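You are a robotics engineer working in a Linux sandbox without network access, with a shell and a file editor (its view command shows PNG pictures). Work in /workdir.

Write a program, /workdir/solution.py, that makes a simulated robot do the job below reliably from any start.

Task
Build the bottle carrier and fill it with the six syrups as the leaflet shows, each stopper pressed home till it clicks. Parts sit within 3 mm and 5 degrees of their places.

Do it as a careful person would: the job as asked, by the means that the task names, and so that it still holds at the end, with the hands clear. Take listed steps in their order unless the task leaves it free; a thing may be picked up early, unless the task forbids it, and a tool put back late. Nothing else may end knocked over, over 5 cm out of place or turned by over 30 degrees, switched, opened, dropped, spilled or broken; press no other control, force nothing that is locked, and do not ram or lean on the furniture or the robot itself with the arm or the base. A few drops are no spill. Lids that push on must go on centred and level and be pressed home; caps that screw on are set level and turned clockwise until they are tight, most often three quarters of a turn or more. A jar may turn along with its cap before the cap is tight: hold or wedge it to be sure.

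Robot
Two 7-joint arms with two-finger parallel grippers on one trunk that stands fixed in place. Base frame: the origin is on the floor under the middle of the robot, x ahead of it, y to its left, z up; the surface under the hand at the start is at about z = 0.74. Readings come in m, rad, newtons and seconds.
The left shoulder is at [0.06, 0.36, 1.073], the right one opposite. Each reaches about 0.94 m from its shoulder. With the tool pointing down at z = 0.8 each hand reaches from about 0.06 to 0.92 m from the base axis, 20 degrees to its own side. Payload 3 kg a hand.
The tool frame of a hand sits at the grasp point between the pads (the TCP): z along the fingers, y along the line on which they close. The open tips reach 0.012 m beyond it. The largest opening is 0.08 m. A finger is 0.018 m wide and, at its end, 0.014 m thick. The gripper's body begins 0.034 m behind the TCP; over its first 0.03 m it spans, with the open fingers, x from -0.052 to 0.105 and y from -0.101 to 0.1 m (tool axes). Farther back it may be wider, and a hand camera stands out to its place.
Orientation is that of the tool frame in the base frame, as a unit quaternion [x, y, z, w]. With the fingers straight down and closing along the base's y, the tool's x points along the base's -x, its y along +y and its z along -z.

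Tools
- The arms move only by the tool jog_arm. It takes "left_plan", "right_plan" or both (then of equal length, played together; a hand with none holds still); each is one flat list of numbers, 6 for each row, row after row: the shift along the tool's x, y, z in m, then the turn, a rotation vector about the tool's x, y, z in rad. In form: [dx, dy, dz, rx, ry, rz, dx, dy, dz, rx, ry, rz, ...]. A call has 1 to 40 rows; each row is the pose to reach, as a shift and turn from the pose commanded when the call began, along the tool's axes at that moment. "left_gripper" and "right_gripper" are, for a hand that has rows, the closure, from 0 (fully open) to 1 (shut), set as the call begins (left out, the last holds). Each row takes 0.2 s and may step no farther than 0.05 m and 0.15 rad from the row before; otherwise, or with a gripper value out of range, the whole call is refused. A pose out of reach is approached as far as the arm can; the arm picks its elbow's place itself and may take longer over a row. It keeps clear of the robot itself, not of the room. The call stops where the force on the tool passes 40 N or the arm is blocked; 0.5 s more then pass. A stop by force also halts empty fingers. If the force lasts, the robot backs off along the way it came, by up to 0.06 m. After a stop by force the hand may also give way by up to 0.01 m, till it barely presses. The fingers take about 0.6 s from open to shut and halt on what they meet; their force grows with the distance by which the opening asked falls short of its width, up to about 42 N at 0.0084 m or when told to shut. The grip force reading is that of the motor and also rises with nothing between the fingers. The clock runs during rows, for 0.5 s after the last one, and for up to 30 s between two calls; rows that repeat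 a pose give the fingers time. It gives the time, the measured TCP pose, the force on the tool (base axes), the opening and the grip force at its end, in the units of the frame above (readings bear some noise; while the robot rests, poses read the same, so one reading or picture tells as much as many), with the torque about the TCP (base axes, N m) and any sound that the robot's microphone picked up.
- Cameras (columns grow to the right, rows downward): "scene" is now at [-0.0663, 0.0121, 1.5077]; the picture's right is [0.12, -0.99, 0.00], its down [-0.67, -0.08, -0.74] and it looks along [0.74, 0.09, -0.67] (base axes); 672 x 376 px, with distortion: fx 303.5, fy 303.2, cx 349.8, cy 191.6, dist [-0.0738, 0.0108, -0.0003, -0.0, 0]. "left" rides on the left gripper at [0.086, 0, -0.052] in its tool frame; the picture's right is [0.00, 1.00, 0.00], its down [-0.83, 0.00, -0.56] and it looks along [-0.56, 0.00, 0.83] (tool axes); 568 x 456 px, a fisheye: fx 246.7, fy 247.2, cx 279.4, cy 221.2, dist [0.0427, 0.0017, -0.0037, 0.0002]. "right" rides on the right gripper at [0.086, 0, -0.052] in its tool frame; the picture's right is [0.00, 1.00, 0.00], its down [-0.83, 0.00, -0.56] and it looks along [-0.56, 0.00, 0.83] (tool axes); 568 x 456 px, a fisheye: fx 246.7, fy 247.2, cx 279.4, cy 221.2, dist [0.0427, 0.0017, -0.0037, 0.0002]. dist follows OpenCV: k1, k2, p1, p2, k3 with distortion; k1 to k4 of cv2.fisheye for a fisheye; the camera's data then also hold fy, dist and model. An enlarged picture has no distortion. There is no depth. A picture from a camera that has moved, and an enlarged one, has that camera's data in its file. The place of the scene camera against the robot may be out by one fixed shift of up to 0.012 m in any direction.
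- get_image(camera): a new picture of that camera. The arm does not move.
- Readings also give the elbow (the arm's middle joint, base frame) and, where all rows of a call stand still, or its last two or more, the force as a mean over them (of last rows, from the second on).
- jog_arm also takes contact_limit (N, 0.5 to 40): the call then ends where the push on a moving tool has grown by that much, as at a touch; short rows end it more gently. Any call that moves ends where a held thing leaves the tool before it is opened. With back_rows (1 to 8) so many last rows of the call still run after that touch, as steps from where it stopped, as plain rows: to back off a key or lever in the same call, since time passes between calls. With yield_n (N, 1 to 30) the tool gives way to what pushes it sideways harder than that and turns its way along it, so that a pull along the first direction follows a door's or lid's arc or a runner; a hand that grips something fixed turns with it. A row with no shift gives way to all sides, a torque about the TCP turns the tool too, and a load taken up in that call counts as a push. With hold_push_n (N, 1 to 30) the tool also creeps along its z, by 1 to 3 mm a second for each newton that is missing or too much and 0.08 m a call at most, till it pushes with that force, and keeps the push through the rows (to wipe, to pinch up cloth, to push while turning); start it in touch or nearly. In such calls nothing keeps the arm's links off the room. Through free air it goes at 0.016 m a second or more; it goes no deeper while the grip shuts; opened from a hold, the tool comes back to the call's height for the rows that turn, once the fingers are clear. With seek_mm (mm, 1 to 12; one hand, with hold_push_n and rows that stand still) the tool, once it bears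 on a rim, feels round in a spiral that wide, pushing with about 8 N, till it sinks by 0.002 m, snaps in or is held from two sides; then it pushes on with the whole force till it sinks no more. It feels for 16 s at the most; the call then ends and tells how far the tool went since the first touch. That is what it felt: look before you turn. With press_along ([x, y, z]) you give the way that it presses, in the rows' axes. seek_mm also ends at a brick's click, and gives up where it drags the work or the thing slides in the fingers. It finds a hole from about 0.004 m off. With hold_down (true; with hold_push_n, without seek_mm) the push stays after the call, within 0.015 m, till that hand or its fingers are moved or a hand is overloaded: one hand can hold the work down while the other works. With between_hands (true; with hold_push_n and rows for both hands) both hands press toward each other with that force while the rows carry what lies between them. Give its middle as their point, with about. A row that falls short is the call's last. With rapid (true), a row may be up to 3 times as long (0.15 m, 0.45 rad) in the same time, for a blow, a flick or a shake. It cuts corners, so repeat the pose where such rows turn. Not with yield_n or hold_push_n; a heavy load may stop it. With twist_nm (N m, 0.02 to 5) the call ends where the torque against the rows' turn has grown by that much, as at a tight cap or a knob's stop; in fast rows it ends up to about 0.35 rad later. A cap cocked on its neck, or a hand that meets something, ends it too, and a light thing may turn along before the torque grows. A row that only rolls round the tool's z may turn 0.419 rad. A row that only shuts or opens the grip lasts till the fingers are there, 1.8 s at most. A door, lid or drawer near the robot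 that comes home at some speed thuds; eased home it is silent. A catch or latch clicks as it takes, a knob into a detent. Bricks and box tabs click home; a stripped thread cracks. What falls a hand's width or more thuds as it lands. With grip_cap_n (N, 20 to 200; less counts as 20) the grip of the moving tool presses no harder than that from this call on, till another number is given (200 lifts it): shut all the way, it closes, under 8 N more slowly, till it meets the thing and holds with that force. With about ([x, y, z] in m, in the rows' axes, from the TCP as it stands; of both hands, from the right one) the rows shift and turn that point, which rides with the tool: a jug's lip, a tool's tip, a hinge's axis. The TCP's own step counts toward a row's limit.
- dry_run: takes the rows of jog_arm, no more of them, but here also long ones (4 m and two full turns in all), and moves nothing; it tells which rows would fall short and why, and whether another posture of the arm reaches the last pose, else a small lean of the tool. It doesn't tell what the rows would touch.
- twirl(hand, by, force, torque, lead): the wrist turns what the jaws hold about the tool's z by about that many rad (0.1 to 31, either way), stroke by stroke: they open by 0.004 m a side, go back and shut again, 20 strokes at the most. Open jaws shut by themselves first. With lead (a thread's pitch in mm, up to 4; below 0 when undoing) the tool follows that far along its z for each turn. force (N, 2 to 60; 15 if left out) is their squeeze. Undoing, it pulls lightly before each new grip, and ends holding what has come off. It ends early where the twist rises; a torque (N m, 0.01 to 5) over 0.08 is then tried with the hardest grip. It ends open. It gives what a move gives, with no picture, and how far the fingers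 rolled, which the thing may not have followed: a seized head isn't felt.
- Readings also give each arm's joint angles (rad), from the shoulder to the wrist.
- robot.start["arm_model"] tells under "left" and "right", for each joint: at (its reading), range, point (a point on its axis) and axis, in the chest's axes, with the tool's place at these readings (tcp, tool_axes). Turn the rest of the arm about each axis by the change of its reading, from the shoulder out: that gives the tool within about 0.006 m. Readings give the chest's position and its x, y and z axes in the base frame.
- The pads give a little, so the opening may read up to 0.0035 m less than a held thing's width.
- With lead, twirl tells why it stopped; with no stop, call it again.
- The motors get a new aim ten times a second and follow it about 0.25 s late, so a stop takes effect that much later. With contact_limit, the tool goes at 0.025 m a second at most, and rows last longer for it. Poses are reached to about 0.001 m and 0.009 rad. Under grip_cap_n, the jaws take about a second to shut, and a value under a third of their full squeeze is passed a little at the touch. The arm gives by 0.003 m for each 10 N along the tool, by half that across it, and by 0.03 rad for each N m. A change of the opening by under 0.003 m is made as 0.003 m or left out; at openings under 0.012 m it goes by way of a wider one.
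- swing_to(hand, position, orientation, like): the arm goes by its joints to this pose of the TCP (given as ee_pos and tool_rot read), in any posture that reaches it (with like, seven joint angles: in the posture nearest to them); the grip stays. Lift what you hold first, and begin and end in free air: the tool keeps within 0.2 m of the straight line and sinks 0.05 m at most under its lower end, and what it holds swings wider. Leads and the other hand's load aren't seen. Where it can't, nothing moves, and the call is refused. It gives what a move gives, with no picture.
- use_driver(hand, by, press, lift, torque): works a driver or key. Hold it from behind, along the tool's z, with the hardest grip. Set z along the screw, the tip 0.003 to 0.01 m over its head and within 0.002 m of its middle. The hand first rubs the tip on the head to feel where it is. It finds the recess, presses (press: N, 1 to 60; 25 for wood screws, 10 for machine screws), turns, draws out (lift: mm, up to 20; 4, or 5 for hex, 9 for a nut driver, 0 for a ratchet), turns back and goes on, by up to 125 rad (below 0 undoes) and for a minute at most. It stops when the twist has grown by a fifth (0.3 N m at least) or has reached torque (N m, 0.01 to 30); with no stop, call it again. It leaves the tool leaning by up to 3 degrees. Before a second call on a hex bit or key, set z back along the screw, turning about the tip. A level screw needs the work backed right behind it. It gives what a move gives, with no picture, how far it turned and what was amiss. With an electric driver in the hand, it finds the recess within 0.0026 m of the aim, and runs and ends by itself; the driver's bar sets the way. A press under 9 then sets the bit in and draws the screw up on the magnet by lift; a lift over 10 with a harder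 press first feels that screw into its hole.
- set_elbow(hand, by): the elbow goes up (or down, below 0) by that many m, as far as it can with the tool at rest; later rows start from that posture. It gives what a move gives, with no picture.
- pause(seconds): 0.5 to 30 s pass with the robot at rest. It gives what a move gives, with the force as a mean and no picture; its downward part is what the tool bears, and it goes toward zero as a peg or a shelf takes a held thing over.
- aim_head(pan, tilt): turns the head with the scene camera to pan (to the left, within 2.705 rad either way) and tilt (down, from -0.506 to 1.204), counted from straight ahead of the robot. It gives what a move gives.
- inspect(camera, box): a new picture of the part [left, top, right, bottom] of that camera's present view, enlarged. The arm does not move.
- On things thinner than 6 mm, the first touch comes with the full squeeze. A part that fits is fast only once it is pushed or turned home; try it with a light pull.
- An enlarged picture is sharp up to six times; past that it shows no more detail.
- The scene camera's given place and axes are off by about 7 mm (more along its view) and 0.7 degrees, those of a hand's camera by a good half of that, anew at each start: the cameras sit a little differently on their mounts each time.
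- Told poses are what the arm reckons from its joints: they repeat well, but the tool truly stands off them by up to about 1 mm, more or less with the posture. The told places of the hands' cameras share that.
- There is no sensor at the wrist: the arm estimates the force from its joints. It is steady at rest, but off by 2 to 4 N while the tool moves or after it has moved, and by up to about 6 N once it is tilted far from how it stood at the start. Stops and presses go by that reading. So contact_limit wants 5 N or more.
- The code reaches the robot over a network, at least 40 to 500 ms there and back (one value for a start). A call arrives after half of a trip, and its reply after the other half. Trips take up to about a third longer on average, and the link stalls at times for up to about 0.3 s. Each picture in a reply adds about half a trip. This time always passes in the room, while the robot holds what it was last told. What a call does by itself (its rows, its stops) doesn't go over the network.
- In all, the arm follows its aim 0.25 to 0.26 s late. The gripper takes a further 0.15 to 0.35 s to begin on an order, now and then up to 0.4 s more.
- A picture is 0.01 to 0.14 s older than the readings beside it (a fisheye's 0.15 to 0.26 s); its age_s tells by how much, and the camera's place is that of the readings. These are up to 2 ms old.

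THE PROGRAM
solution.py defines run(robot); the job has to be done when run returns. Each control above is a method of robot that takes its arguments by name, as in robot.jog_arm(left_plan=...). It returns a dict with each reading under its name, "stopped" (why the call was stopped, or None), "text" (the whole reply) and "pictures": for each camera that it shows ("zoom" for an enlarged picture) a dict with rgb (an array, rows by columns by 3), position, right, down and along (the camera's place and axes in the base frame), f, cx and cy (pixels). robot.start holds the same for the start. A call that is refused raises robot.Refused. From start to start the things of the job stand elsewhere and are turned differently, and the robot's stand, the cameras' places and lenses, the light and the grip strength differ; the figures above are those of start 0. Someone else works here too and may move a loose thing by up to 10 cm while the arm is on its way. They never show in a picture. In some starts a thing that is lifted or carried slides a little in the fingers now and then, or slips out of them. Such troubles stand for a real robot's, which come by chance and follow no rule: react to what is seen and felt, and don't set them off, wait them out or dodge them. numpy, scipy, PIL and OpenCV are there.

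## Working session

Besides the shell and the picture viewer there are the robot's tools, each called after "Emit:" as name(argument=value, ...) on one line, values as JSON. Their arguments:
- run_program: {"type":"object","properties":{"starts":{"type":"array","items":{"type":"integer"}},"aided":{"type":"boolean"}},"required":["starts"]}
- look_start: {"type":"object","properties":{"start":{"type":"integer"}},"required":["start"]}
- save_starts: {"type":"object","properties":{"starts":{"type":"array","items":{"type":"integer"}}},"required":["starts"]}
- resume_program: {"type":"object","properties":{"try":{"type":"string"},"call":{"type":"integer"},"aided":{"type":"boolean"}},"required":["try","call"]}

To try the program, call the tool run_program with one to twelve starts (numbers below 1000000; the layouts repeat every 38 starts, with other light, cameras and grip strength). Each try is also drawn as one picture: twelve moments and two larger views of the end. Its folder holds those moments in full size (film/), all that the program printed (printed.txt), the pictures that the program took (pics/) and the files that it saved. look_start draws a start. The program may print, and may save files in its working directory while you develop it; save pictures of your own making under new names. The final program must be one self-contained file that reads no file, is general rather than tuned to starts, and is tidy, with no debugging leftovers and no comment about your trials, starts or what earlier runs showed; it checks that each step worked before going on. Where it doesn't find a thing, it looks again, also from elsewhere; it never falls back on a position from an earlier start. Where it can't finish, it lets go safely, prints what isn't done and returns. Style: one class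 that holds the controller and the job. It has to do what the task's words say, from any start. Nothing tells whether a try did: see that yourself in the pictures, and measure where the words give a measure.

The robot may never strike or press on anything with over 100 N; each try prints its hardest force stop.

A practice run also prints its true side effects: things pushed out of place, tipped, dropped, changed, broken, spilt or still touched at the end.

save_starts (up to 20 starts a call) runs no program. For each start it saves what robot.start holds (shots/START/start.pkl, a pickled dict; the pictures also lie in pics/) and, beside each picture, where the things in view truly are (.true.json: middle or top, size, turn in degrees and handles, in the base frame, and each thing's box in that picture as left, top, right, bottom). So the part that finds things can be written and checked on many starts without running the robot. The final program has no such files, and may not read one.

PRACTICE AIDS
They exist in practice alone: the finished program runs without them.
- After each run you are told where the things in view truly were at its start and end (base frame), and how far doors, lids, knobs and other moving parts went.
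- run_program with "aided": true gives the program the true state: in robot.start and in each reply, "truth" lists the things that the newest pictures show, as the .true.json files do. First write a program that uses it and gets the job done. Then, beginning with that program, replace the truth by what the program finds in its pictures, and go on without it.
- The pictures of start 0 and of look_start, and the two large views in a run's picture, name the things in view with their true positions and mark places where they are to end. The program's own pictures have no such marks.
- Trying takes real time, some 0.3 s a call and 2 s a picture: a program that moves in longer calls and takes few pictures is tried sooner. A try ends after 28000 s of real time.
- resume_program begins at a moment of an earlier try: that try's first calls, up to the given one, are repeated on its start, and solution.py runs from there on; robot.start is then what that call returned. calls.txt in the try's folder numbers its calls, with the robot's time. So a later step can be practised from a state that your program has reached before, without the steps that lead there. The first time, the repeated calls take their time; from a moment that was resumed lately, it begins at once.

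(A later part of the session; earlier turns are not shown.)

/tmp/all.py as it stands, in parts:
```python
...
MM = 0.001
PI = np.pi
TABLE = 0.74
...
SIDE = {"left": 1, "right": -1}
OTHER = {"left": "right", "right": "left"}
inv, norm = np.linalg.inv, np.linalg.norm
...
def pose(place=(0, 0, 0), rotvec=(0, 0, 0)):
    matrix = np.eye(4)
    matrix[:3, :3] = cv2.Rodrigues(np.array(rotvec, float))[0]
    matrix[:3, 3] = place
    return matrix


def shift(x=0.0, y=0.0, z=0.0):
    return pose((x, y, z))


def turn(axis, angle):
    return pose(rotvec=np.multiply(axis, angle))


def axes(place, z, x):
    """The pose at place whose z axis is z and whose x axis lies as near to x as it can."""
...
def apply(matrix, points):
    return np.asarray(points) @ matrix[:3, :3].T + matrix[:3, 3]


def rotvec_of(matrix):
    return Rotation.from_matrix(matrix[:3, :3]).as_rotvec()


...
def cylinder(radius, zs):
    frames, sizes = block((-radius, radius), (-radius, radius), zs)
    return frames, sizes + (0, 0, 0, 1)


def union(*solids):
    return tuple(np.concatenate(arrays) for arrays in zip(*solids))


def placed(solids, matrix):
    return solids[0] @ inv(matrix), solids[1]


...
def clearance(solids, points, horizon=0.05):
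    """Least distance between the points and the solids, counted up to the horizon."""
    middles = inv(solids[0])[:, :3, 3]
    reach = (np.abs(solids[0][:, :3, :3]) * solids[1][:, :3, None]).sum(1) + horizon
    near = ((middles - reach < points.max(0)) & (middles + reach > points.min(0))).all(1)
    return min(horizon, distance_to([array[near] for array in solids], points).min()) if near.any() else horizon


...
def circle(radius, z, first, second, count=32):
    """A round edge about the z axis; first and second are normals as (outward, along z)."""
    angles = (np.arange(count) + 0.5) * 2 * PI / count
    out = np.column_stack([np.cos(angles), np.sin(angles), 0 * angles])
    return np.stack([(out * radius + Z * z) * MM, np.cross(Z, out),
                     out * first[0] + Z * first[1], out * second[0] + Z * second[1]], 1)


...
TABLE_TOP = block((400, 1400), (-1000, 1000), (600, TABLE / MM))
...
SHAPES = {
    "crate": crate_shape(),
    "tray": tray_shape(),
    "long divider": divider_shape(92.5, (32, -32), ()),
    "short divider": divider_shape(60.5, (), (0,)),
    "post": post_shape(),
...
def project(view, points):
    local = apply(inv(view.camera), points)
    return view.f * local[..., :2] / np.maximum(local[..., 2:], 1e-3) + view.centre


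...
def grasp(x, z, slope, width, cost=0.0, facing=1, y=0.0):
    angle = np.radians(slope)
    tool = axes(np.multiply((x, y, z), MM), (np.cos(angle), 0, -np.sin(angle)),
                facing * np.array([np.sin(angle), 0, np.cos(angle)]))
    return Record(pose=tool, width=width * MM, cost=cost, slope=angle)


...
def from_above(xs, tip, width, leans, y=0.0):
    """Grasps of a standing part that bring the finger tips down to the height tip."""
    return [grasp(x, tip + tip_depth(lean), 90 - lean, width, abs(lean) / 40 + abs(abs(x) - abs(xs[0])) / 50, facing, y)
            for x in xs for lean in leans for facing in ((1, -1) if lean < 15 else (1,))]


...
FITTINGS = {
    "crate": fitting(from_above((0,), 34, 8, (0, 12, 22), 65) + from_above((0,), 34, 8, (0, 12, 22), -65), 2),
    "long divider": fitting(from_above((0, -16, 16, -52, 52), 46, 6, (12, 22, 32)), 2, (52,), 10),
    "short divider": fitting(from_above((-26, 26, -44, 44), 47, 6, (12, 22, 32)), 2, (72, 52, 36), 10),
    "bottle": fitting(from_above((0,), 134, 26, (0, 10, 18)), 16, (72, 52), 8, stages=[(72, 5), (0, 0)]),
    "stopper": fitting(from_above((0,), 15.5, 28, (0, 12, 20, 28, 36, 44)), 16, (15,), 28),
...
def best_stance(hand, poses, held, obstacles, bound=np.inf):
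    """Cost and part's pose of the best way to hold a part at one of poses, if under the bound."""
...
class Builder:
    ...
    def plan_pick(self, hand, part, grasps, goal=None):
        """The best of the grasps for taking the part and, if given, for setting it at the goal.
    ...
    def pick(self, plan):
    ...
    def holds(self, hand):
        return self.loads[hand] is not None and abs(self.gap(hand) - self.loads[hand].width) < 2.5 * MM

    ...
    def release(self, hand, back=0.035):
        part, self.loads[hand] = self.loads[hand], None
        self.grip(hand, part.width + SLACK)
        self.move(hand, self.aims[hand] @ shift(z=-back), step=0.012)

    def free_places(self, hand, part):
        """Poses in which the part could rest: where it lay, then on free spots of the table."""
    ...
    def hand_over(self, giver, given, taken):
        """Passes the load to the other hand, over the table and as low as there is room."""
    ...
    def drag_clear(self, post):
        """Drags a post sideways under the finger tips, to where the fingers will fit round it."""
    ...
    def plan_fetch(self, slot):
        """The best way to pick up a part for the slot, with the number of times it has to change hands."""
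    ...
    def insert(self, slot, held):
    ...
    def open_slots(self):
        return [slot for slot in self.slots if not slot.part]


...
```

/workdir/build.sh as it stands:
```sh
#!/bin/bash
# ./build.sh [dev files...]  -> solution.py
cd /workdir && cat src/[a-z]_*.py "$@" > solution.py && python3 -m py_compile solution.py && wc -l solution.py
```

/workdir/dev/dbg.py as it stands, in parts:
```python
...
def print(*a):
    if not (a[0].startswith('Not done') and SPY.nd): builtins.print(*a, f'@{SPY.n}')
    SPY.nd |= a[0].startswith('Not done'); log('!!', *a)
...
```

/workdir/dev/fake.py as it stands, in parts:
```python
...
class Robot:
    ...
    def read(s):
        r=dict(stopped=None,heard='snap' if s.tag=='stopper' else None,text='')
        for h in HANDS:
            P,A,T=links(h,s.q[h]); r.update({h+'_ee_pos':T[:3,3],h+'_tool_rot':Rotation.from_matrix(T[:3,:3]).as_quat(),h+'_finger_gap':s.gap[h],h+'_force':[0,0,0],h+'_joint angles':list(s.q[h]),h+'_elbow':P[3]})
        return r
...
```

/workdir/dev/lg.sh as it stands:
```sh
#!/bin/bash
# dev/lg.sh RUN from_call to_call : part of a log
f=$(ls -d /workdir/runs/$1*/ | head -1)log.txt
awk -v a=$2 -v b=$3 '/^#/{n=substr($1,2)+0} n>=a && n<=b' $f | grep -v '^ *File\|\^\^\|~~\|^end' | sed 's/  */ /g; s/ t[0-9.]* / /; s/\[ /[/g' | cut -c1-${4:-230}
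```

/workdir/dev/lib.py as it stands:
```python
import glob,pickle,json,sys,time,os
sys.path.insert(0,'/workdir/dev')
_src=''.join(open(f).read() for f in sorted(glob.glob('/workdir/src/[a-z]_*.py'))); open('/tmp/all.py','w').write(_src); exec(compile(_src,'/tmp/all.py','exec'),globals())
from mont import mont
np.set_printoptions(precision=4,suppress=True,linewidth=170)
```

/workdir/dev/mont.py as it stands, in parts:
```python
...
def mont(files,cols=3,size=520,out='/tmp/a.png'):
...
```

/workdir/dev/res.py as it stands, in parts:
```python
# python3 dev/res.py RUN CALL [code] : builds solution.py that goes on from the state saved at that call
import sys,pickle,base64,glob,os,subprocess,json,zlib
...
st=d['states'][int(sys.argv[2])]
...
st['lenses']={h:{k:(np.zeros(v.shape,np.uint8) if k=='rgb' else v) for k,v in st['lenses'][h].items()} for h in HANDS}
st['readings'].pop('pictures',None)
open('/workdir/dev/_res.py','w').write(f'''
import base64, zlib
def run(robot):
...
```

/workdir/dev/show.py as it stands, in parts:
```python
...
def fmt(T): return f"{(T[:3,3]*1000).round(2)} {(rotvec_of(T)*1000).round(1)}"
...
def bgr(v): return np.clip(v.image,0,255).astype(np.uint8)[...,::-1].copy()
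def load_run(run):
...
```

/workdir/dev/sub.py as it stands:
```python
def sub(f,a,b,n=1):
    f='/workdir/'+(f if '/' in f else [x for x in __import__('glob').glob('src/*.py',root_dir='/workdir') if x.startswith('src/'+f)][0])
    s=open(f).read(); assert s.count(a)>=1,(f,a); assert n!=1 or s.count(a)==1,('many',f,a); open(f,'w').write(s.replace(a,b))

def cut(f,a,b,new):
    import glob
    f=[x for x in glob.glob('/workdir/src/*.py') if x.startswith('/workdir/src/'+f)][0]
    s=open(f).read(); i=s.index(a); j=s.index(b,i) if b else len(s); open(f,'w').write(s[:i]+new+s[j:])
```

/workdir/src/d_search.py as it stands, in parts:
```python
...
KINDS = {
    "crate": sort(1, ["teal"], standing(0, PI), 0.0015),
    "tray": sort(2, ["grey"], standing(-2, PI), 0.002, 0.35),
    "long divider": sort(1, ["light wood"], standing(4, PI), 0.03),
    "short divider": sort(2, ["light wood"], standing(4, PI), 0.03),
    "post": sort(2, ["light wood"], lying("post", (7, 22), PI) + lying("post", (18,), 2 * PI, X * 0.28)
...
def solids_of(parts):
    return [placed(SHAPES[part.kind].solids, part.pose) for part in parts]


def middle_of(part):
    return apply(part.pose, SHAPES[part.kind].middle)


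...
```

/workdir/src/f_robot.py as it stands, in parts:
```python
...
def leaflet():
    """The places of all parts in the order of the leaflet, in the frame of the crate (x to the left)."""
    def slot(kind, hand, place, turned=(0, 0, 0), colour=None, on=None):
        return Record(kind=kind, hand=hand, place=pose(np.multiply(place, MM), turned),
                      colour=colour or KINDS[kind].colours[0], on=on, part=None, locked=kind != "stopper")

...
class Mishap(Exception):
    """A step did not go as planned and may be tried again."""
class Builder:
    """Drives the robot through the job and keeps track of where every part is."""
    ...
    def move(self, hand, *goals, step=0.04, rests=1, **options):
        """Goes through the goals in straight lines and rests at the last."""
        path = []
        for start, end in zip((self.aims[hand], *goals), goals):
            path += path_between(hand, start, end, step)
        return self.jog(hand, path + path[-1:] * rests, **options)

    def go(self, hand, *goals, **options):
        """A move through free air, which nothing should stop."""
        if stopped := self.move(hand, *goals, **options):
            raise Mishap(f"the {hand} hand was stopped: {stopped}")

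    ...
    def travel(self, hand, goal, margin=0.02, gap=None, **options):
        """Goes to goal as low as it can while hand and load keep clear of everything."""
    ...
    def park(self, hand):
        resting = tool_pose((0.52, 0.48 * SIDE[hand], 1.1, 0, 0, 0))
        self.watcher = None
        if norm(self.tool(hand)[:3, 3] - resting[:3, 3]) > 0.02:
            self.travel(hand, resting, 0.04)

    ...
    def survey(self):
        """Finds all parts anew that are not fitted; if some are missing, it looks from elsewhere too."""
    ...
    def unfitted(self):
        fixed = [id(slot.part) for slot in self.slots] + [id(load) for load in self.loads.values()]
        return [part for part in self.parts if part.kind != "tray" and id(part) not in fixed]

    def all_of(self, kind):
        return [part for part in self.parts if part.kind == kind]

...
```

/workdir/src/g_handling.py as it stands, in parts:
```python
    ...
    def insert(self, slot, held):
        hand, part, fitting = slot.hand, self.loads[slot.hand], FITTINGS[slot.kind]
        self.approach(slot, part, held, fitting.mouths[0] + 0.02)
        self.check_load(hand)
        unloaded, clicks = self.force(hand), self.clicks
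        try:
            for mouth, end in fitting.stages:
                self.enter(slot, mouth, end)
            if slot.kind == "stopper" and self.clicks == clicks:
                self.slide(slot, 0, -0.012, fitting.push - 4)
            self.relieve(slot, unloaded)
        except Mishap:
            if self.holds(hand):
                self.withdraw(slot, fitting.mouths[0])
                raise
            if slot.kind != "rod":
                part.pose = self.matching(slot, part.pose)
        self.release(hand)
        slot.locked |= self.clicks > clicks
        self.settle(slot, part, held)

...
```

```bash
cd /workdir/dev && python3 - <<'EOF'
import sys; sys.path.insert(0,'/workdir/dev')
from sub import sub,cut
sub('e','''def fitting(grasps,''','''def around(z, width, slopes):
    """Shallow grasps of a small part, at that height on its axis, in whatever way it has fallen."""
    return [grasp(-7 * np.cos(np.radians(slope)), z + 7 * np.sin(np.radians(slope)), slope, width, abs(slope) / 100, facing)
            for slope in slopes for facing in (1, -1)]


def fitting(grasps,''')
sub('e','''44)), 16, (15,), 28),''','''44)), 16, (15,), 28, (), cylinder(17.5, (0, 8))),''')
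sub('e','''

def variants(''','''FALLEN_STOPPER = around(22, 28, (0, 20, -20)) + around(5, 18, (-15, -30, -45))


def variants(''')
sub('f','''        self.parts, self.crate, self.slots = [], None, leaflet()''','''        self.parts, self.seats, self.crate, self.slots = [], [], None, leaflet()''')
sub('f','''        """The solids of the table and of all parts that are not in a hand."""''','''        """The solids of the table, of the cradles and of all parts that are not in a hand."""''')
sub('f','''        return union(TABLE_TOP, *(placed(SHAPES[part.kind].solids, part.pose)
                                  for part in self.parts if id(part) not in skipped))''','''        return union(TABLE_TOP, *self.seats, *solids_of(part for part in self.parts if id(part) not in skipped))''')
sub('f','''        crate = next(iter(self.all_of("crate")), None)
''','''        self.seats = self.seats or [placed(FITTINGS[part.kind].seat, variants(part.kind, part.pose)[0])
                                    for part in self.unfitted()
                                    if FITTINGS[part.kind].seat and middle_of(part)[2] > TABLE + 0.016]
        crate = next(iter(self.all_of("crate")), None)
''')
sub('g','''        seat = FITTINGS[part.kind].seat
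        starts, around = variants(part.kind, part.pose), self.obstacles()
        if seat and middle_of(part)[2] > TABLE + 0.017:
            around = union(around, placed(seat, starts[0]))
        best = Record(cost=np.inf)
''','''        starts, around, best = variants(part.kind, part.pose), self.obstacles(), Record(cost=np.inf)
''')
cut('g','    def free_places(','    def hand_over(','''    def free_places(self, hand, kind):
        """Poses in which a part of that kind could lie on free spots of the table or of a tray."""
        obstacles, model = self.obstacles(), SHAPES[kind]
        rest = KINDS[kind].rests[2 if kind == "stopper" else 0][0]
        rest = shift(z=TABLE - apply(rest, model.points)[:, 2].min()) @ rest
        for y in self.crate.pose[1, 3] + np.arange(0, 0.5, 0.04) * SIDE[hand]:
            for x, angle in product(self.crate.pose[0, 3] + np.array([0.17, 0.11, 0.04, -0.02]), np.arange(8) * PI / 4):
                for lift in (0, 0.004):
                    where = shift(x, y, lift) @ turn(Z, angle) @ rest
                    if clearance(obstacles, apply(shift(z=0.003) @ where, model.points), 0.003) > 0.002:
                        yield where
                        break

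    def put_down(self, hand, places):
        """Sets the load down in the first of the places that the hand can reach, and lets go."""
        part, obstacles = self.loads[hand], self.obstacles()
        held = Record(pose=part.grasp, width=part.width)
        for lift, where in product((0.006, 0.018), places):
            ends = [shift(z=lift) @ end for end in variants(part.kind, where) if end[:3, 2] @ where[:3, 2] > 0]
            cost, end = best_stance(hand, ends, held, obstacles)
            if cost < 3:
                self.park(OTHER[hand])
                self.travel(hand, shift(z=0.025) @ end @ part.grasp)
                self.move(hand, shift(z=-lift - MM) @ end @ part.grasp, step=0.002, contact_limit=6)
                self.release(hand)
                return
        raise Mishap(f"there is no room to put the {part.kind} down")

''')
sub('g','''    def loose_parts(self, slot):''','''    def lay_anew(self, hand, stopper):
        """Takes up a stopper that has fallen awkwardly and lays it so that it can be taken for fitting."""
        def handy(where):
            return self.plan_pick(hand, Record(kind="stopper", pose=where), FITTINGS["stopper"].grasps[-2:]).cost < 3

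        plan = self.plan_pick(hand, stopper, FALLEN_STOPPER)
        if plan.cost < np.inf:
            self.pick(plan)
            self.put_down(hand, filter(handy, self.free_places(hand, "stopper")))
            self.survey()

    def loose_parts(self, slot):''')
sub('g','''        for post in self.loose_parts(slot) if slot.kind == "post" else ():
            if plan.cost == np.inf:
                self.drag_clear(post)
                plan = self.plan_fetch(slot)
''','''        rearrange = {"post": self.drag_clear, "stopper": self.lay_anew}.get(slot.kind)
        for part in self.loose_parts(slot):
            if rearrange and plan.cost == np.inf:
                rearrange(part)
                plan = self.plan_fetch(slot)
''')
sub('g','def lay_anew(self, hand, stopper):','def lay_anew(self, stopper):')
sub('g','''        plan = self.plan_pick(hand, stopper, FALLEN_STOPPER)
''','''        hand = "left"
        plan = self.plan_pick(hand, stopper, FALLEN_STOPPER)
''')
sub('h','''                self.put_down(hand)
''','''                self.put_down(hand, [self.loads[hand].origin, *self.free_places(hand, self.loads[hand].kind)])
''')
EOF
cat > rescue.py <<'EOF'
# planning for fallen stoppers in a saved state
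from show import *
d,view=load_run('024_start16'); st=d['states'][768]; b=Builder.__new__(Builder); vars(b).update(st)
first=d['states'][min(d['states'])]['parts']
b.seats=[placed(FITTINGS[p.kind].seat, variants(p.kind, p.pose)[0]) for p in first if p.kind!='tray' and FITTINGS[p.kind].seat and middle_of(p)[2]>TABLE+.016]; print(len(b.seats))
b.parts=[p for p in b.parts if p.kind!='stopper' or p.pose[2,3]>.8]
sl=b.open_slots()[0]
def handy(where): return b.plan_pick('left', Record(kind="stopper", pose=where), FITTINGS["stopper"].grasps[-2:]).cost < 3
t0=time.time(); allp=list(b.free_places('left','stopper')); H=list(filter(handy,allp)); print(len(allp),len(H),time.time()-t0)
for c,z in (((842,296,756),(-.81,.47,.34)),((891,314,763),(.55,0,-.83)),((781,322,757),(.2,-.93,.32)),((740,385,758.5),(0,0,-1)),((640,390,758.5),(0,0,-1)),((850,385,758.5),(0,0,-1)),((850,385,758),(1,0,0)),((850,385,758),(0,1,0)),((850,385,758),(-1,0,0))):
    p=Record(kind='stopper',colour='dark wood',pose=axes(np.array(c)*MM,z,Y+.1*X)@pose(-SHAPES['stopper'].middle)); b.parts.append(p)
    direct=b.plan_fetch(sl); pl=b.plan_pick('left',p,FALLEN_STOPPER); msg=''
    if pl.cost<np.inf:
        b.parts.pop(); obs=b.obstacles(); b.parts.append(p); t0=time.time()
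        for lift,w in product((.006,.018),H):
            cost,end=best_stance('left',[shift(z=lift)@e for e in variants('stopper',w)],pl.held,obs)
            if cost<3: msg=f'{fmt(w)} axis {w[:3,2].round(2)} lift {lift} {cost:.1f}'; break
        msg=f'slope {np.degrees(pl.held.slope):.0f} w{pl.held.width} '+msg+f' {time.time()-t0:.0f}s'
    print(c,z,f'direct {direct.cost:.1f} rescue {pl.cost:.1f}',msg); b.parts.pop()
EOF
python3 rescue.py
```

```text
9
239 22 1.780897855758667
(842, 296, 756) (-0.81, 0.47, 0.34) direct inf rescue inf 
(891, 314, 763) (0.55, 0, -0.83) direct inf rescue inf 
(781, 322, 757) (0.2, -0.93, 0.32) direct inf rescue 0.4 slope 20 w0.028 [633.45 406.78 751.92] [-1864.5     0.   2528.5] axis [-0.96  0.    0.3 ] lift 0.006 0.3 0s
(740, 385, 758.5) (0, 0, -1) direct inf rescue 0.9 slope -45 w0.018000000000000002  0s
(640, 390, 758.5) (0, 0, -1) direct inf rescue 0.9 slope -45 w0.018000000000000002  0s
(850, 385, 758.5) (0, 0, -1) direct inf rescue 0.9 slope -45 w0.018000000000000002  0s
(850, 385, 758) (1, 0, 0) direct inf rescue 0.3 slope -20 w0.028 [633.45 406.78 751.92] [-1864.5     0.   2528.5] axis [-0.96  0.    0.3 ] lift 0.018 0.7 0s
(850, 385, 758) (0, 1, 0) direct inf rescue 2.0 slope 0 w0.028 [629.39 396.98 751.92] [-1449.7   600.5  1966. ] axis [-0.68  0.68  0.3 ] lift 0.006 0.0 0s
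(850, 385, 758) (-1, 0, 0) direct inf rescue 0.2 slope 20 w0.028 [629.39 396.98 751.92] [-1449.7   600.5  1966. ] axis [-0.68  0.68  0.3 ] lift 0.006 0.0 0s
```

```bash
cd /workdir/dev && python3 - <<'EOF'
from show import *
d,view=load_run('024_start51'); first=d['states'][min(d['states'])]['parts']
S=[p for p in first if p.kind=='stopper']; ims=[]
for p in S[:3]:
    f=[f for f in d['fits'] if f['kind']=='stopper' and f['pivot'] is None and norm((f['where']-p.pose)[:3,3])<.004][0]
    v=view(f['views'][0]); im=bgr(v)
    for h,col in ((6,(255,0,255)),(9,(0,255,255))):
        for u in project(v,apply(f['where'],circle(17,h,(0,1),(1,0),40)[:,0])): cv2.circle(im,tuple(int(a) for a in u),1,col,-1)
    for u in project(v,apply(f['where'],circle(17,0,(0,1),(1,0),40)[:,0])): cv2.circle(im,tuple(int(a) for a in u),1,(255,255,0),-1)
    ims.append(im)
mont(ims,3,450)
EOF
```

```text
(no output)
```

View /tmp/a.png

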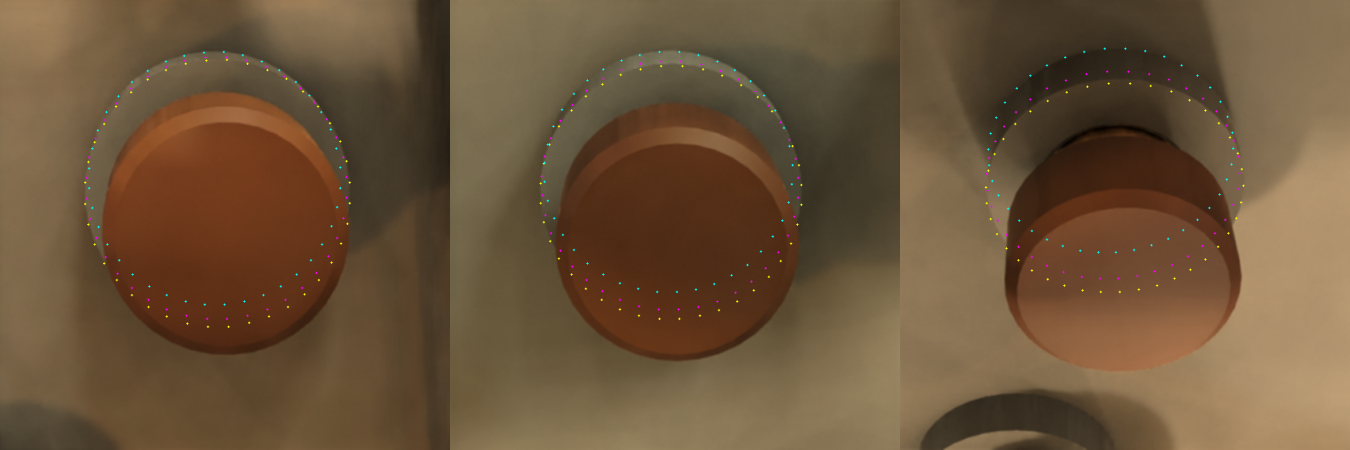

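```bash
cd /workdir/dev && python3 - <<'EOF'
import sys; sys.path.insert(0,'/workdir/dev')
from sub import sub,cut
cut('e','def around(','def fitting(','''def fallen(z, width, slopes):
    """Shallow grasps of a small part that has fallen over, at that height on its axis."""
    return [grasp(-back * np.cos(np.radians(slope)), z + back * np.sin(np.radians(slope)), slope, width,
                  back / 5 + (1 - facing) / 4, facing) for slope in slopes for back in (7, 9.5) for facing in (1, -1)]


''')
sub('e','''    "stopper": fitting(from_above((0,), 15.5, 28, (0, 12, 20, 28, 36, 44)), 16, (15,), 28, (), cylinder(17.5, (0, 8))),''',
'''    "stopper": fitting(from_above((0,), 15.5, 28, (0, 12, 20, 28, 36, 44)) + fallen(22, 28, (40, 20, 0)), 16, (15,), 28,
                       (), cylinder(17, (0, 7.5))),''')
sub('e','FALLEN_STOPPER = around(22, 28, (0, 20, -20)) + around(5, 18, (-15, -30, -45))','RESCUES = fallen(22, 28, (20, 0, -20)) + fallen(5, 18, (-15, -30, -45))')
sub('f','''on=bottle) for bottle in bottles]''','''on=bottle) for bottle in bottles[::2] + bottles[1::2]]''')
cut('g','    def lay_anew(','    def loose_parts(','''    def lay_anew(self, stopper):
        """Takes up a stopper that has fallen awkwardly and lays it on its side, nearer to the robot."""
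        plan = self.plan_pick("left", stopper, RESCUES)
        if plan.cost < np.inf:
            self.pick(plan)
            self.put_down("left", [where for where in self.free_places("left", "stopper") if where[0, 3] < 0.72])
            self.survey()

''')
sub('g','''        rest = KINDS[kind].rests[2 if kind == "stopper" else 0][0]
''','''        rest = turn(Y, PI / 2) if kind == "stopper" else KINDS[kind].rests[0][0]
''')
EOF
python3 - <<'EOF'
s=open('rescue.py').read()
s=s.replace("H=list(filter(handy,allp))","H=[w for w in allp if w[0,3]<.72]").replace('FALLEN_STOPPER','RESCUES')
s=s.replace("sl=b.open_slots()[0]","sl=[s for s in b.slots if s.kind=='stopper'][-1]")
s=s.replace("f'direct {direct.cost:.1f} ","f'direct {direct.cost:.1f}{(round(np.degrees(direct.held.slope)),direct.held.pose[2,0].round(1)) if direct.cost<99 else \"\"} ")
s=s.replace("((850,385,758),(-1,0,0))","((850,385,758),(-1,0,0)),((640,400,758),(0,1,0)),((640,400,758),(1,0,0)),((640,400,758),(0,-1,0)),((640,400,758),(-1,0,0)),((640,400,757),(.94,0,.34))")
open('rescue.py','w').write(s)
EOF
python3 rescue.py
```

```text
9
250 94 0.0899343490600586
(842, 296, 756) (-0.81, 0.47, 0.34) direct 2.4(40, np.float64(0.8)) rescue 3.1 slope 20 w0.028 [679.59 206.78 752.71] [-1209.2  1209.2  1209.2] axis [0. 1. 0.] lift 0.006 0.0 0s
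(891, 314, 763) (0.55, 0, -0.83) direct inf rescue inf 
(781, 322, 757) (0.2, -0.93, 0.32) direct 2.1(20, np.float64(-0.9)) rescue 2.0 slope 20 w0.028 [679.59 206.78 752.71] [-1209.2  1209.2  1209.2] axis [0. 1. 0.] lift 0.006 0.0 0s
(740, 385, 758.5) (0, 0, -1) direct inf rescue 2.3 slope -45 w0.018000000000000002  1s
(640, 390, 758.5) (0, 0, -1) direct inf rescue 2.3 slope -45 w0.018000000000000002  1s
(850, 385, 758.5) (0, 0, -1) direct inf rescue 2.3 slope -45 w0.018000000000000002  1s
(850, 385, 758) (1, 0, 0) direct inf rescue 1.8 slope -20 w0.028 [679.59 326.78 756.71] [-1209.2  1209.2  1209.2] axis [0. 1. 0.] lift 0.006 0.3 0s
(850, 385, 758) (0, 1, 0) direct 3.5(0, np.float64(1.0)) rescue 3.4 slope 0 w0.028 [679.59 246.78 752.71] [-613.9 1482.2  613.9] axis [0.71 0.71 0.  ] lift 0.006 0.6 0s
(850, 385, 758) (-1, 0, 0) direct 1.5(20, np.float64(0.9)) rescue 1.4 slope 20 w0.028 [679.59 206.78 752.71] [-1209.2  1209.2  1209.2] axis [0. 1. 0.] lift 0.006 0.0 0s
(640, 400, 758) (0, 1, 0) direct 1.5(0, np.float64(1.0)) rescue 1.4 slope -20 w0.028 [679.59 326.78 756.71] [-1209.2  1209.2  1209.2] axis [0. 1. 0.] lift 0.006 0.3 0s
(640, 400, 758) (1, 0, 0) direct 1.8(20, np.float64(0.9)) rescue 1.7 slope 20 w0.028 [679.59 206.78 752.71] [-1209.2  1209.2  1209.2] axis [0. 1. 0.] lift 0.006 0.0 0s
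(640, 400, 758) (0, -1, 0) direct 1.8(0, np.float64(1.0)) rescue 1.6 slope -20 w0.028 [679.59 326.78 756.71] [-1209.2  1209.2  1209.2] axis [0. 1. 0.] lift 0.006 0.3 0s
(640, 400, 758) (-1, 0, 0) direct 1.9(20, np.float64(0.9)) rescue 1.5 slope -20 w0.028 [679.59 326.78 756.71] [-1209.2  1209.2  1209.2] axis [0. 1. 0.] lift 0.006 0.3 0s
(640, 400, 757) (0.94, 0, 0.34) direct 1.8(40, np.float64(0.8)) rescue 1.7 slope 20 w0.028 [679.59 206.78 752.71] [-1209.2  1209.2  1209.2] axis [0. 1. 0.] lift 0.006 0.0 0s
```

```bash
cd /workdir/dev && python3 - <<'EOF'
import sys; sys.path.insert(0,'/workdir/dev')
from sub import sub,cut
sub('e','back / 5 + (1 - facing) / 4, facing)','back / 5 + (1 - facing) / 4 + 2 * (slope < -50), facing)')
sub('e','fallen(5, 18, (-15, -30, -45))','fallen(5, 18, (-25, -45, -70, -90))')
cut('g','    def free_places(','    def put_down(','''    def free_places(self, hand, kind, rest):
        """Poses in which a part of that kind could rest so on free spots of the table or of a tray."""
        obstacles, points = self.obstacles(), SHAPES[kind].points
        rest = shift(*self.crate.pose[:2, 3], TABLE - apply(rest, points)[:, 2].min()) @ rest
        for y, x, angle in product(np.arange(0, 0.5, 0.04), (0.17, 0.11, 0.04, -0.02), np.arange(8) * PI / 4):
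            for lift in (0, 0.004):
                where = pose(rest[:3, 3] + (x, y * SIDE[hand], lift), Z * angle) @ pose(rotvec=rotvec_of(rest))
                if clearance(obstacles, apply(shift(z=0.003) @ where, points), 0.003) > 0.002:
                    yield where
                    break

''')
sub('g','''        rest = shift(*self.crate.pose[:2, 3], TABLE - apply(rest, points)[:, 2].min()) @ rest
''','''        rest = shift(z=TABLE - apply(rest, points)[:, 2].min()) @ rest
''')
sub('g','''                where = pose(rest[:3, 3] + (x, y * SIDE[hand], lift), Z * angle) @ pose(rotvec=rotvec_of(rest))
''','''                where = shift(*self.crate.pose[:2, 3] + (x, y * SIDE[hand]), lift) @ turn(Z, angle) @ rest
''')
sub('g','''            self.put_down("left", [where for where in self.free_places("left", "stopper") if where[0, 3] < 0.72])
''','''            self.put_down("left", [where for angle in (PI / 2, 2.0, PI)
                                   for where in self.free_places("left", "stopper", turn(Y, angle)) if where[0, 3] < 0.72])
''')
sub('g','for lift, where in product((0.006, 0.018), places):','for where, lift in product(places, (0.006, 0.018)):')
sub('h','''            if self.holds(hand):
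                self.put_down(hand, [self.loads[hand].origin, *self.free_places(hand, self.loads[hand].kind)])
            elif self.loads[hand]:
                self.loads[hand].pose, self.loads[hand] = self.loads[hand].origin, None
''','''            part = self.loads[hand]
            if self.holds(hand):
                self.put_down(hand, [part.origin, *self.free_places(hand, part.kind, KINDS[part.kind].rests[0][0])])
            elif part:
                part.pose, self.loads[hand] = part.origin, None
''')
s=open('rescue.py').read()
s=s.replace("allp=list(b.free_places('left','stopper'))","allp=[w for a in (PI/2,2.0,PI) for w in b.free_places('left','stopper',turn(Y,a))]").replace("for lift,w in product((.006,.018),H)","for w,lift in product(H,(.006,.018))")
open('rescue.py','w').write(s)
EOF
python3 rescue.py | head -9
```

```text
9
766 287 0.25315237045288086
(842, 296, 756) (-0.81, 0.47, 0.34) direct 2.4(40, np.float64(0.8)) rescue 3.1 slope 20 w0.028 [679.59 206.78 752.71] [-1209.2  1209.2  1209.2] axis [0. 1. 0.] lift 0.006 0.0 0s
(891, 314, 763) (0.55, 0, -0.83) direct inf rescue 3.8 slope -90 w0.018000000000000002 [619.59 246.78 763.42] [1517.9 1517.9 -974.6] axis [-0.   -0.91 -0.42] lift 0.018 1.0 1s
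(781, 322, 757) (0.2, -0.93, 0.32) direct 2.1(20, np.float64(-0.9)) rescue 2.0 slope 20 w0.028 [679.59 206.78 752.71] [-1209.2  1209.2  1209.2] axis [0. 1. 0.] lift 0.006 0.0 0s
(740, 385, 758.5) (0, 0, -1) direct inf rescue 2.3 slope -45 w0.018000000000000002 [679.59 246.78 763.42] [ 2165.3   896.9 -1390.3] axis [-0.64 -0.64 -0.42] lift 0.006 0.0 1s
(640, 390, 758.5) (0, 0, -1) direct inf rescue 2.3 slope -45 w0.018000000000000002 [679.59 246.78 763.42] [ 2165.3   896.9 -1390.3] axis [-0.64 -0.64 -0.42] lift 0.006 0.0 1s
(850, 385, 758.5) (0, 0, -1) direct inf rescue 2.3 slope -45 w0.018000000000000002 [679.59 246.78 763.42] [ 2165.3   896.9 -1390.3] axis [-0.64 -0.64 -0.42] lift 0.006 0.0 1s
(850, 385, 758) (1, 0, 0) direct inf rescue 1.8 slope -20 w0.028 [619.59 286.78 756.71] [-1209.2  1209.2  1209.2] axis [0. 1. 0.] lift 0.018 0.4 0s
```

```bash
cd /workdir && python3 - <<'EOF'
s=open('dev/res.py').read()
s=s.replace("st['readings'].pop('pictures',None)\n","""st['readings'].pop('pictures',None)
st.setdefault('seats',[placed(FITTINGS[p.kind].seat, variants(p.kind, p.pose)[0]) for p in d['states'][min(d['states'])]['parts'] if p.kind!='tray' and FITTINGS[p.kind].seat and middle_of(p)[2]>TABLE+.016])
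""")
open('dev/res.py','w').write(s)
EOF
python3 dev/res.py 024_start16 768 "b.open_slots = lambda: [s for s in b.slots if not s.part and s.kind == 'stopper']; b.build()"
```

```text
1692 solution.py
024_start16 768
```

Emit:
resume_program(try="024_start16", call=768)

```text
start 16: the program crashed; ended at 2259 s after 469 calls; force stops 0; side effects: none; picture: runs/025_start16/film.png
truly, at the start (base frame, m): carrier crate middle [0.714, 0.118, 0.77], turned 96.0 degrees; handle post middle [0.77, -0.23, 0.762], turned 0.0 degrees; locking peg middle [0.61, -0.215, 0.761], turned -90.0 degrees; short divider middle [0.662, -0.087, 0.78], turned 0.0 degrees; handle post middle [0.763, -0.334, 0.762], turned -170.0 degrees; locking peg middle [0.61, -0.3, 0.761], turned -90.0 degrees; short divider middle [0.818, -0.087, 0.78], turned 0.0 degrees; long divider middle [0.77, -0.127, 0.78], turned 0.0 degrees; handle rod middle [0.77, -0.168, 0.764], turned 0.0 degrees; raspberry syrup bottle middle [0.618, 0.524, 0.826], turned -90.0 degrees; raspberry syrup bottle middle [0.798, 0.523, 0.826], turned -90.0 degrees; quince syrup bottle middle [0.708, 0.524, 0.826], turned -90.0 degrees; quince syrup bottle middle [0.708, 0.429, 0.826], turned -90.0 degrees; mint syrup bottle middle [0.798, 0.428, 0.826], turned -90.0 degrees; mint syrup bottle middle [0.618, 0.429, 0.826], turned -90.0 degrees; cork stopper middle [0.612, 0.354, 0.758], turned -90.0 degrees
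truly, at the end (base frame, m): carrier crate middle [0.64, 0.087, 0.77], turned 90.0 degrees; handle post middle [0.77, -0.23, 0.762], turned 0.0 degrees; locking peg middle [0.61, -0.215, 0.761], turned -90.0 degrees; short divider middle [0.64, 0.119, 0.784], turned 0.0 degrees; handle post middle [0.763, -0.334, 0.762], turned -170.0 degrees; locking peg middle [0.61, -0.3, 0.761], turned -90.0 degrees; short divider middle [0.641, 0.054, 0.784], turned 0.0 degrees; long divider middle [0.64, 0.086, 0.784], turned 90.0 degrees; handle rod middle [0.77, -0.168, 0.764], turned 0.0 degrees; raspberry syrup bottle middle [0.672, 0.151, 0.83], turned -158.0 degrees; raspberry syrup bottle middle [0.608, 0.15, 0.83], turned -136.0 degrees; quince syrup bottle middle [0.672, 0.086, 0.83], turned -158.0 degrees; quince syrup bottle middle [0.608, 0.086, 0.83], turned -158.0 degrees; mint syrup bottle middle [0.609, 0.022, 0.83], turned -135.0 degrees; mint syrup bottle middle [0.672, 0.022, 0.83], turned -136.0 degrees; cork stopper middle [0.672, 0.086, 0.913], turned -136.0 degrees
Trouble: the place of the stopper is not where it was. @851
Trouble: the left hand does not reach its goal. @1014
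Trouble: the left hand does not reach its goal. @1065
Trouble: the left hand does not reach its goal. @1118
Trouble: the left hand does not reach its goal. @1171
Trouble: the left hand does not reach its goal. @1224
Not done: a stopper is not fitted. @1236
Traceback (most recent call last):
  File "solution.py", line 1692, in run
    finish(b)
    ~~~~~~^^^
  File "solution.py", line 1674, in finish
    pickle.dump(dict(views=SPY.views, fits=SPY.fits, states=SPY.states, reads=SPY.reads), open('views.pkl', 'wb'))
    ~~~~~~~~~~~^^^^^^^^^^^^^^^^^^^^^^^^^^^^^^^^^^^^^^^^^^^^^^^^^^^^^^^^^^^^^^^^^^^^^^^^^^^^^^^^^^^^^^^^^^^^^^^^^^^
AttributeError: Can't get local object 'run.<locals>.<lambda>'
```

```bash
cd /workdir && python3 dev/sm.py 25 | cut -c1-900; dev/lg.sh 025_start16 828 858 | cut -c1-190; echo ...; dev/lg.sh 025_start16 1000 1015 | cut -c1-250; grep '^== pick' runs/025_start16/log.txt | cut -c1-150
```

```text
025_start16 | st@834 h[0.71,-0.8,-0,2.2,0,61,0] <<the place of the stopper is not where it was.>> DOWN | st@919 h[0.66,1,0,0.4,1,-54,5] P t e[0.3,0.9,-1.8,3,9,-0] | st@953 DOWN t <<the left hand does not reach its goal.>> DOWN | st@1047 <<the left hand does not reach its goal.>> DOWN t | st@1100 <<the left hand does not reach its goal.>> DOWN t | st@1153 <<the left hand does not reach its goal.>> DOWN t | st@1206 <<the left hand does not reach its goal.>> DOWN t
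#828 r set_elbow 0.035 -> swivel 44 [0.5998, -0.25, 1.1012] q[-1.438, 0.707, 1.864, 2.171, -0.918, 1.093, -2.32] 
#829 r n2 [0.5997 -0.2504 1.0994] F[0.2 -0.1 1.3] g79.9/0.1 
#831 r n6 [0.6004 -0.4696 1.0995] F[0.5 0.4 1.2] g79.9/0.1 {'g': 0.0}
#832 r set_elbow 0.047 -> swivel 45 [0.6002, -0.47, 1.0999] q[-1.871, 0.714, 1.848, 2.185, -0.819, 1.012, -2.8] 
#833 r n2 [0.6002 -0.4701 1.0999] F[0.2 -0.1 1.0] g79.9/0.1 
 crate[639 87 770]0.82 tray[736 424 752]0.58 tray[739 -206 752]0.52 long [640 86 784]0.64 short[640 55 784]0.69 short[639 119 784]0.69 bottl[672 22 833]0.73 bottl[607 151 832]0.72 bottl[608 
== place_crate @834
== fill @834 stopper
== pick @834 left stopper cost 2.46 slope 40 [-7.3 0. 28.1] [0.83 0.3 0.77 -0.18 -0.3 -0.54] stretch 0.642
#835 r n26 [0.5352 -0.4776 1.1002] F[-1.5 0.0 0.2] g79.9/0.0 
#836 r n6 [0.5201 -0.4801 1.1] F[0.3 0.4 0.7] g79.9/0.2 
#837 r set_elbow -0.050 -> swivel 42 [0.5205, -0.4796, 1.1] q[-2.047, 0.689, 2.005, 2.215, -0.639, 1.318, 0.253] 
#838 r n2 [0.5204 -0.4799 1.1001] F[0.5 0.5 0.7] g79.9/0.1 
#839 l n11 [0.8323 0.2988 0.8485] F[-2.0 1.1 -0.7] g48.1/0.1 {'g': 0.4}
#840 l n2 [0.832 0.3006 0.8179] F[-0.8 0.2 1.1] g48.1/0.0 
 fit0 stopper 0.68 d[0.7 -0.5 1. ][-17. 14. -3.]
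#842 l n1 [0.8336 0.2996 0.7991] F[0.2 -0.1 1.0] g38.1/0.1 {'g': 0.53}
#843 l n9 [0.8334 0.3006 0.7689] F[-1.2 -1.5 1.5] g38.1/0.0 {'cl': 8}
#844 l n5 [0.8334 0.3005 0.7689] F[0.1 0.8 1.5] g26.6/40.4 {'g': 1.0}
#845 l n5 [0.8334 0.3003 0.7888] F[-0.5 0.0 -0.4] g26.6/39.4 
== insert @845 stopper 
#846 l n17 [0.7541 0.2305 0.9356] F[3.0 1.2 -1.1] g26.6/40.3 
#847 l set_elbow 0.030 -> swivel 44 [0.7533, 0.2294, 0.9354] q[-0.689, 0.949, 1.023, 1.567, -0.328, 0.956, 0.578] 
#848 l n12 [0.6747 0.159 0.9607] F[0.7 0.3 2.8] g26.6/40.0 
#849 l n2 [0.6747 0.159 0.9607] F[0.7 0.2 2.9] g26.6/40.1 
 fit2 stopper in hand 0.71 d[-0.8 -0. 2.2][0. 61. 0.]
 fit4 bottle 0.00 d[0. 0. 0.][-0. 0. 0.]
!! Trouble: the place of the stopper is not where it was.
== put_down @851 left 
#852 l n13 [0.753 0.2302 0.9656] F[-2.3 -1.1 0.9] g26.6/40.0 
#853 l n12 [0.8319 0.301 0.9663] F[-1.0 -1.4 0.0] g26.6/40.2 
#854 l n6 [0.8318 0.3006 0.8003] F[-0.3 -0.4 0.3] g26.6/40.0 
#855 l n17 [0.8318 0.301 0.769] F[-0.8 -0.1 1.0] g26.6/40.2 {'cl': 6}
#856 l n5 [0.8318 0.301 0.769] F[-0.9 -0.2 1.0] g36.6/0.0 {'g': 0.54}
#857 l n4 [0.8203 0.3089 0.8012] F[-0.3 -0.1 -1.5] g36.6/0.1 
#858 l n7 [0.82 0.309 1.0794] F[0.0 0.1 -1.6] g36.6/0.1 
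== survey @858
...
#1000 r n2 [0.5199 -0.4796 1.1004] F[-0.9 0.7 0.6] g79.9/0.2 
#1001 l n15 [0.6207 0.2411 0.8417] F[-2.5 0.4 0.7] g48.1/0.0 {'g': 0.4}
#1002 l set_elbow 0.051 -> swivel 44 [0.6204, 0.241, 0.8419] q[-0.972, 0.88, 1.065, 2.183, -0.859, 0.518, -0.621] 
#1003 l n2 [0.6213 0.2426 0.8125] F[-1.4 -0.6 3.1] g48.1/0.0 
 fit26 stopper 0.66 d[0.8 -0.8 0.4][19. -21. -3.]
#1005 l n1 [0.6218 0.242 0.7927] F[-1.9 -0.5 2.1] g38.1/0.1 {'g': 0.53}
#1006 l n9 [0.6217 0.2418 0.7629] F[-2.3 0.4 2.1] g38.1/0.0 {'cl': 8}
#1007 l n5 [0.6217 0.2418 0.7628] F[-2.1 0.4 2.1] g26.6/40.2 {'g': 1.0}
#1008 l n5 [0.6219 0.2412 0.7825] F[-3.4 0.3 0.1] g26.6/40.1 
== insert @1008 stopper 
#1009 l n16 [0.6116 0.2011 0.9516] F[-0.3 0.8 -0.3] g26.6/40.4 
#1010 l set_elbow -0.072 -> swivel 37 [0.6124, 0.2007, 0.9507] q[-0.946, 0.773, 1.381, 2.484, 0.691, -0.562, -1.628] 
#1011 l n11 [0.6111 0.1966 0.9518] F[-0.6 -1.9 0.2] g26.6/40.0 
#1012 l set_elbow -0.049 -> swivel 26 [0.6113, 0.1967, 0.9519] q[-0.74, 0.499, 1.0, 2.562, 0.012, -0.574, -0.829] 
#1013 l n11 [0.6113 0.1967 0.9519] F[-0.4 -1.8 0.2] g26.6/40.0 
#1014 l n11 [0.6113 0.1967 0.9519] F[-0.5 -1.7 0.1] g26.6/39.4 
!! Trouble: the left hand does not reach its goal.
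== put_down @1014 left 
#1015 l n11 [0.6221 0.2409 0.8686] F[-0.7 -1.9 2.1] g26.6/39.6 
== pick @834 left stopper cost 2.46 slope 40 [-7.3  0.  28.1] [ 0.83  0.3   0.77 -0.18 -0.3  -0.54] stretch 0.642
== pick @919 left stopper cost 3.29 slope 20 [-8.9  0.  25.2] [ 0.83  0.3   0.77 -0.01 -0.02 -0.54] stretch 0.691
== pick @953 left stopper cost 3.78 slope -90 [-0.  0. -2.] [ 0.88  0.31  0.78  0.   -0.6  -3.14] stretch 0.657
== pick @996 left stopper cost 2.21 slope 0 [-7.  0. 22.] [ 0.62  0.24  0.76 -0.34 -0.11 -1.26] stretch 0.472
== pick @1047 left stopper cost 2.06 slope 0 [-7.  0. 22.] [ 0.62  0.24  0.76 -0.32 -0.06 -1.38] stretch 0.475
== pick @1100 left stopper cost 2.08 slope 0 [-7.  0. 22.] [ 0.62  0.24  0.76 -0.32 -0.08 -1.33] stretch 0.473
== pick @1153 left stopper cost 2.06 slope 0 [-7.  0. 22.] [ 0.61  0.24  0.76 -0.32 -0.05 -1.41] stretch 0.474
== pick @1206 left stopper cost 2.16 slope 0 [-7.  0. 22.] [ 0.61  0.24  0.76 -0.34 -0.07 -1.37] stretch 0.471
```

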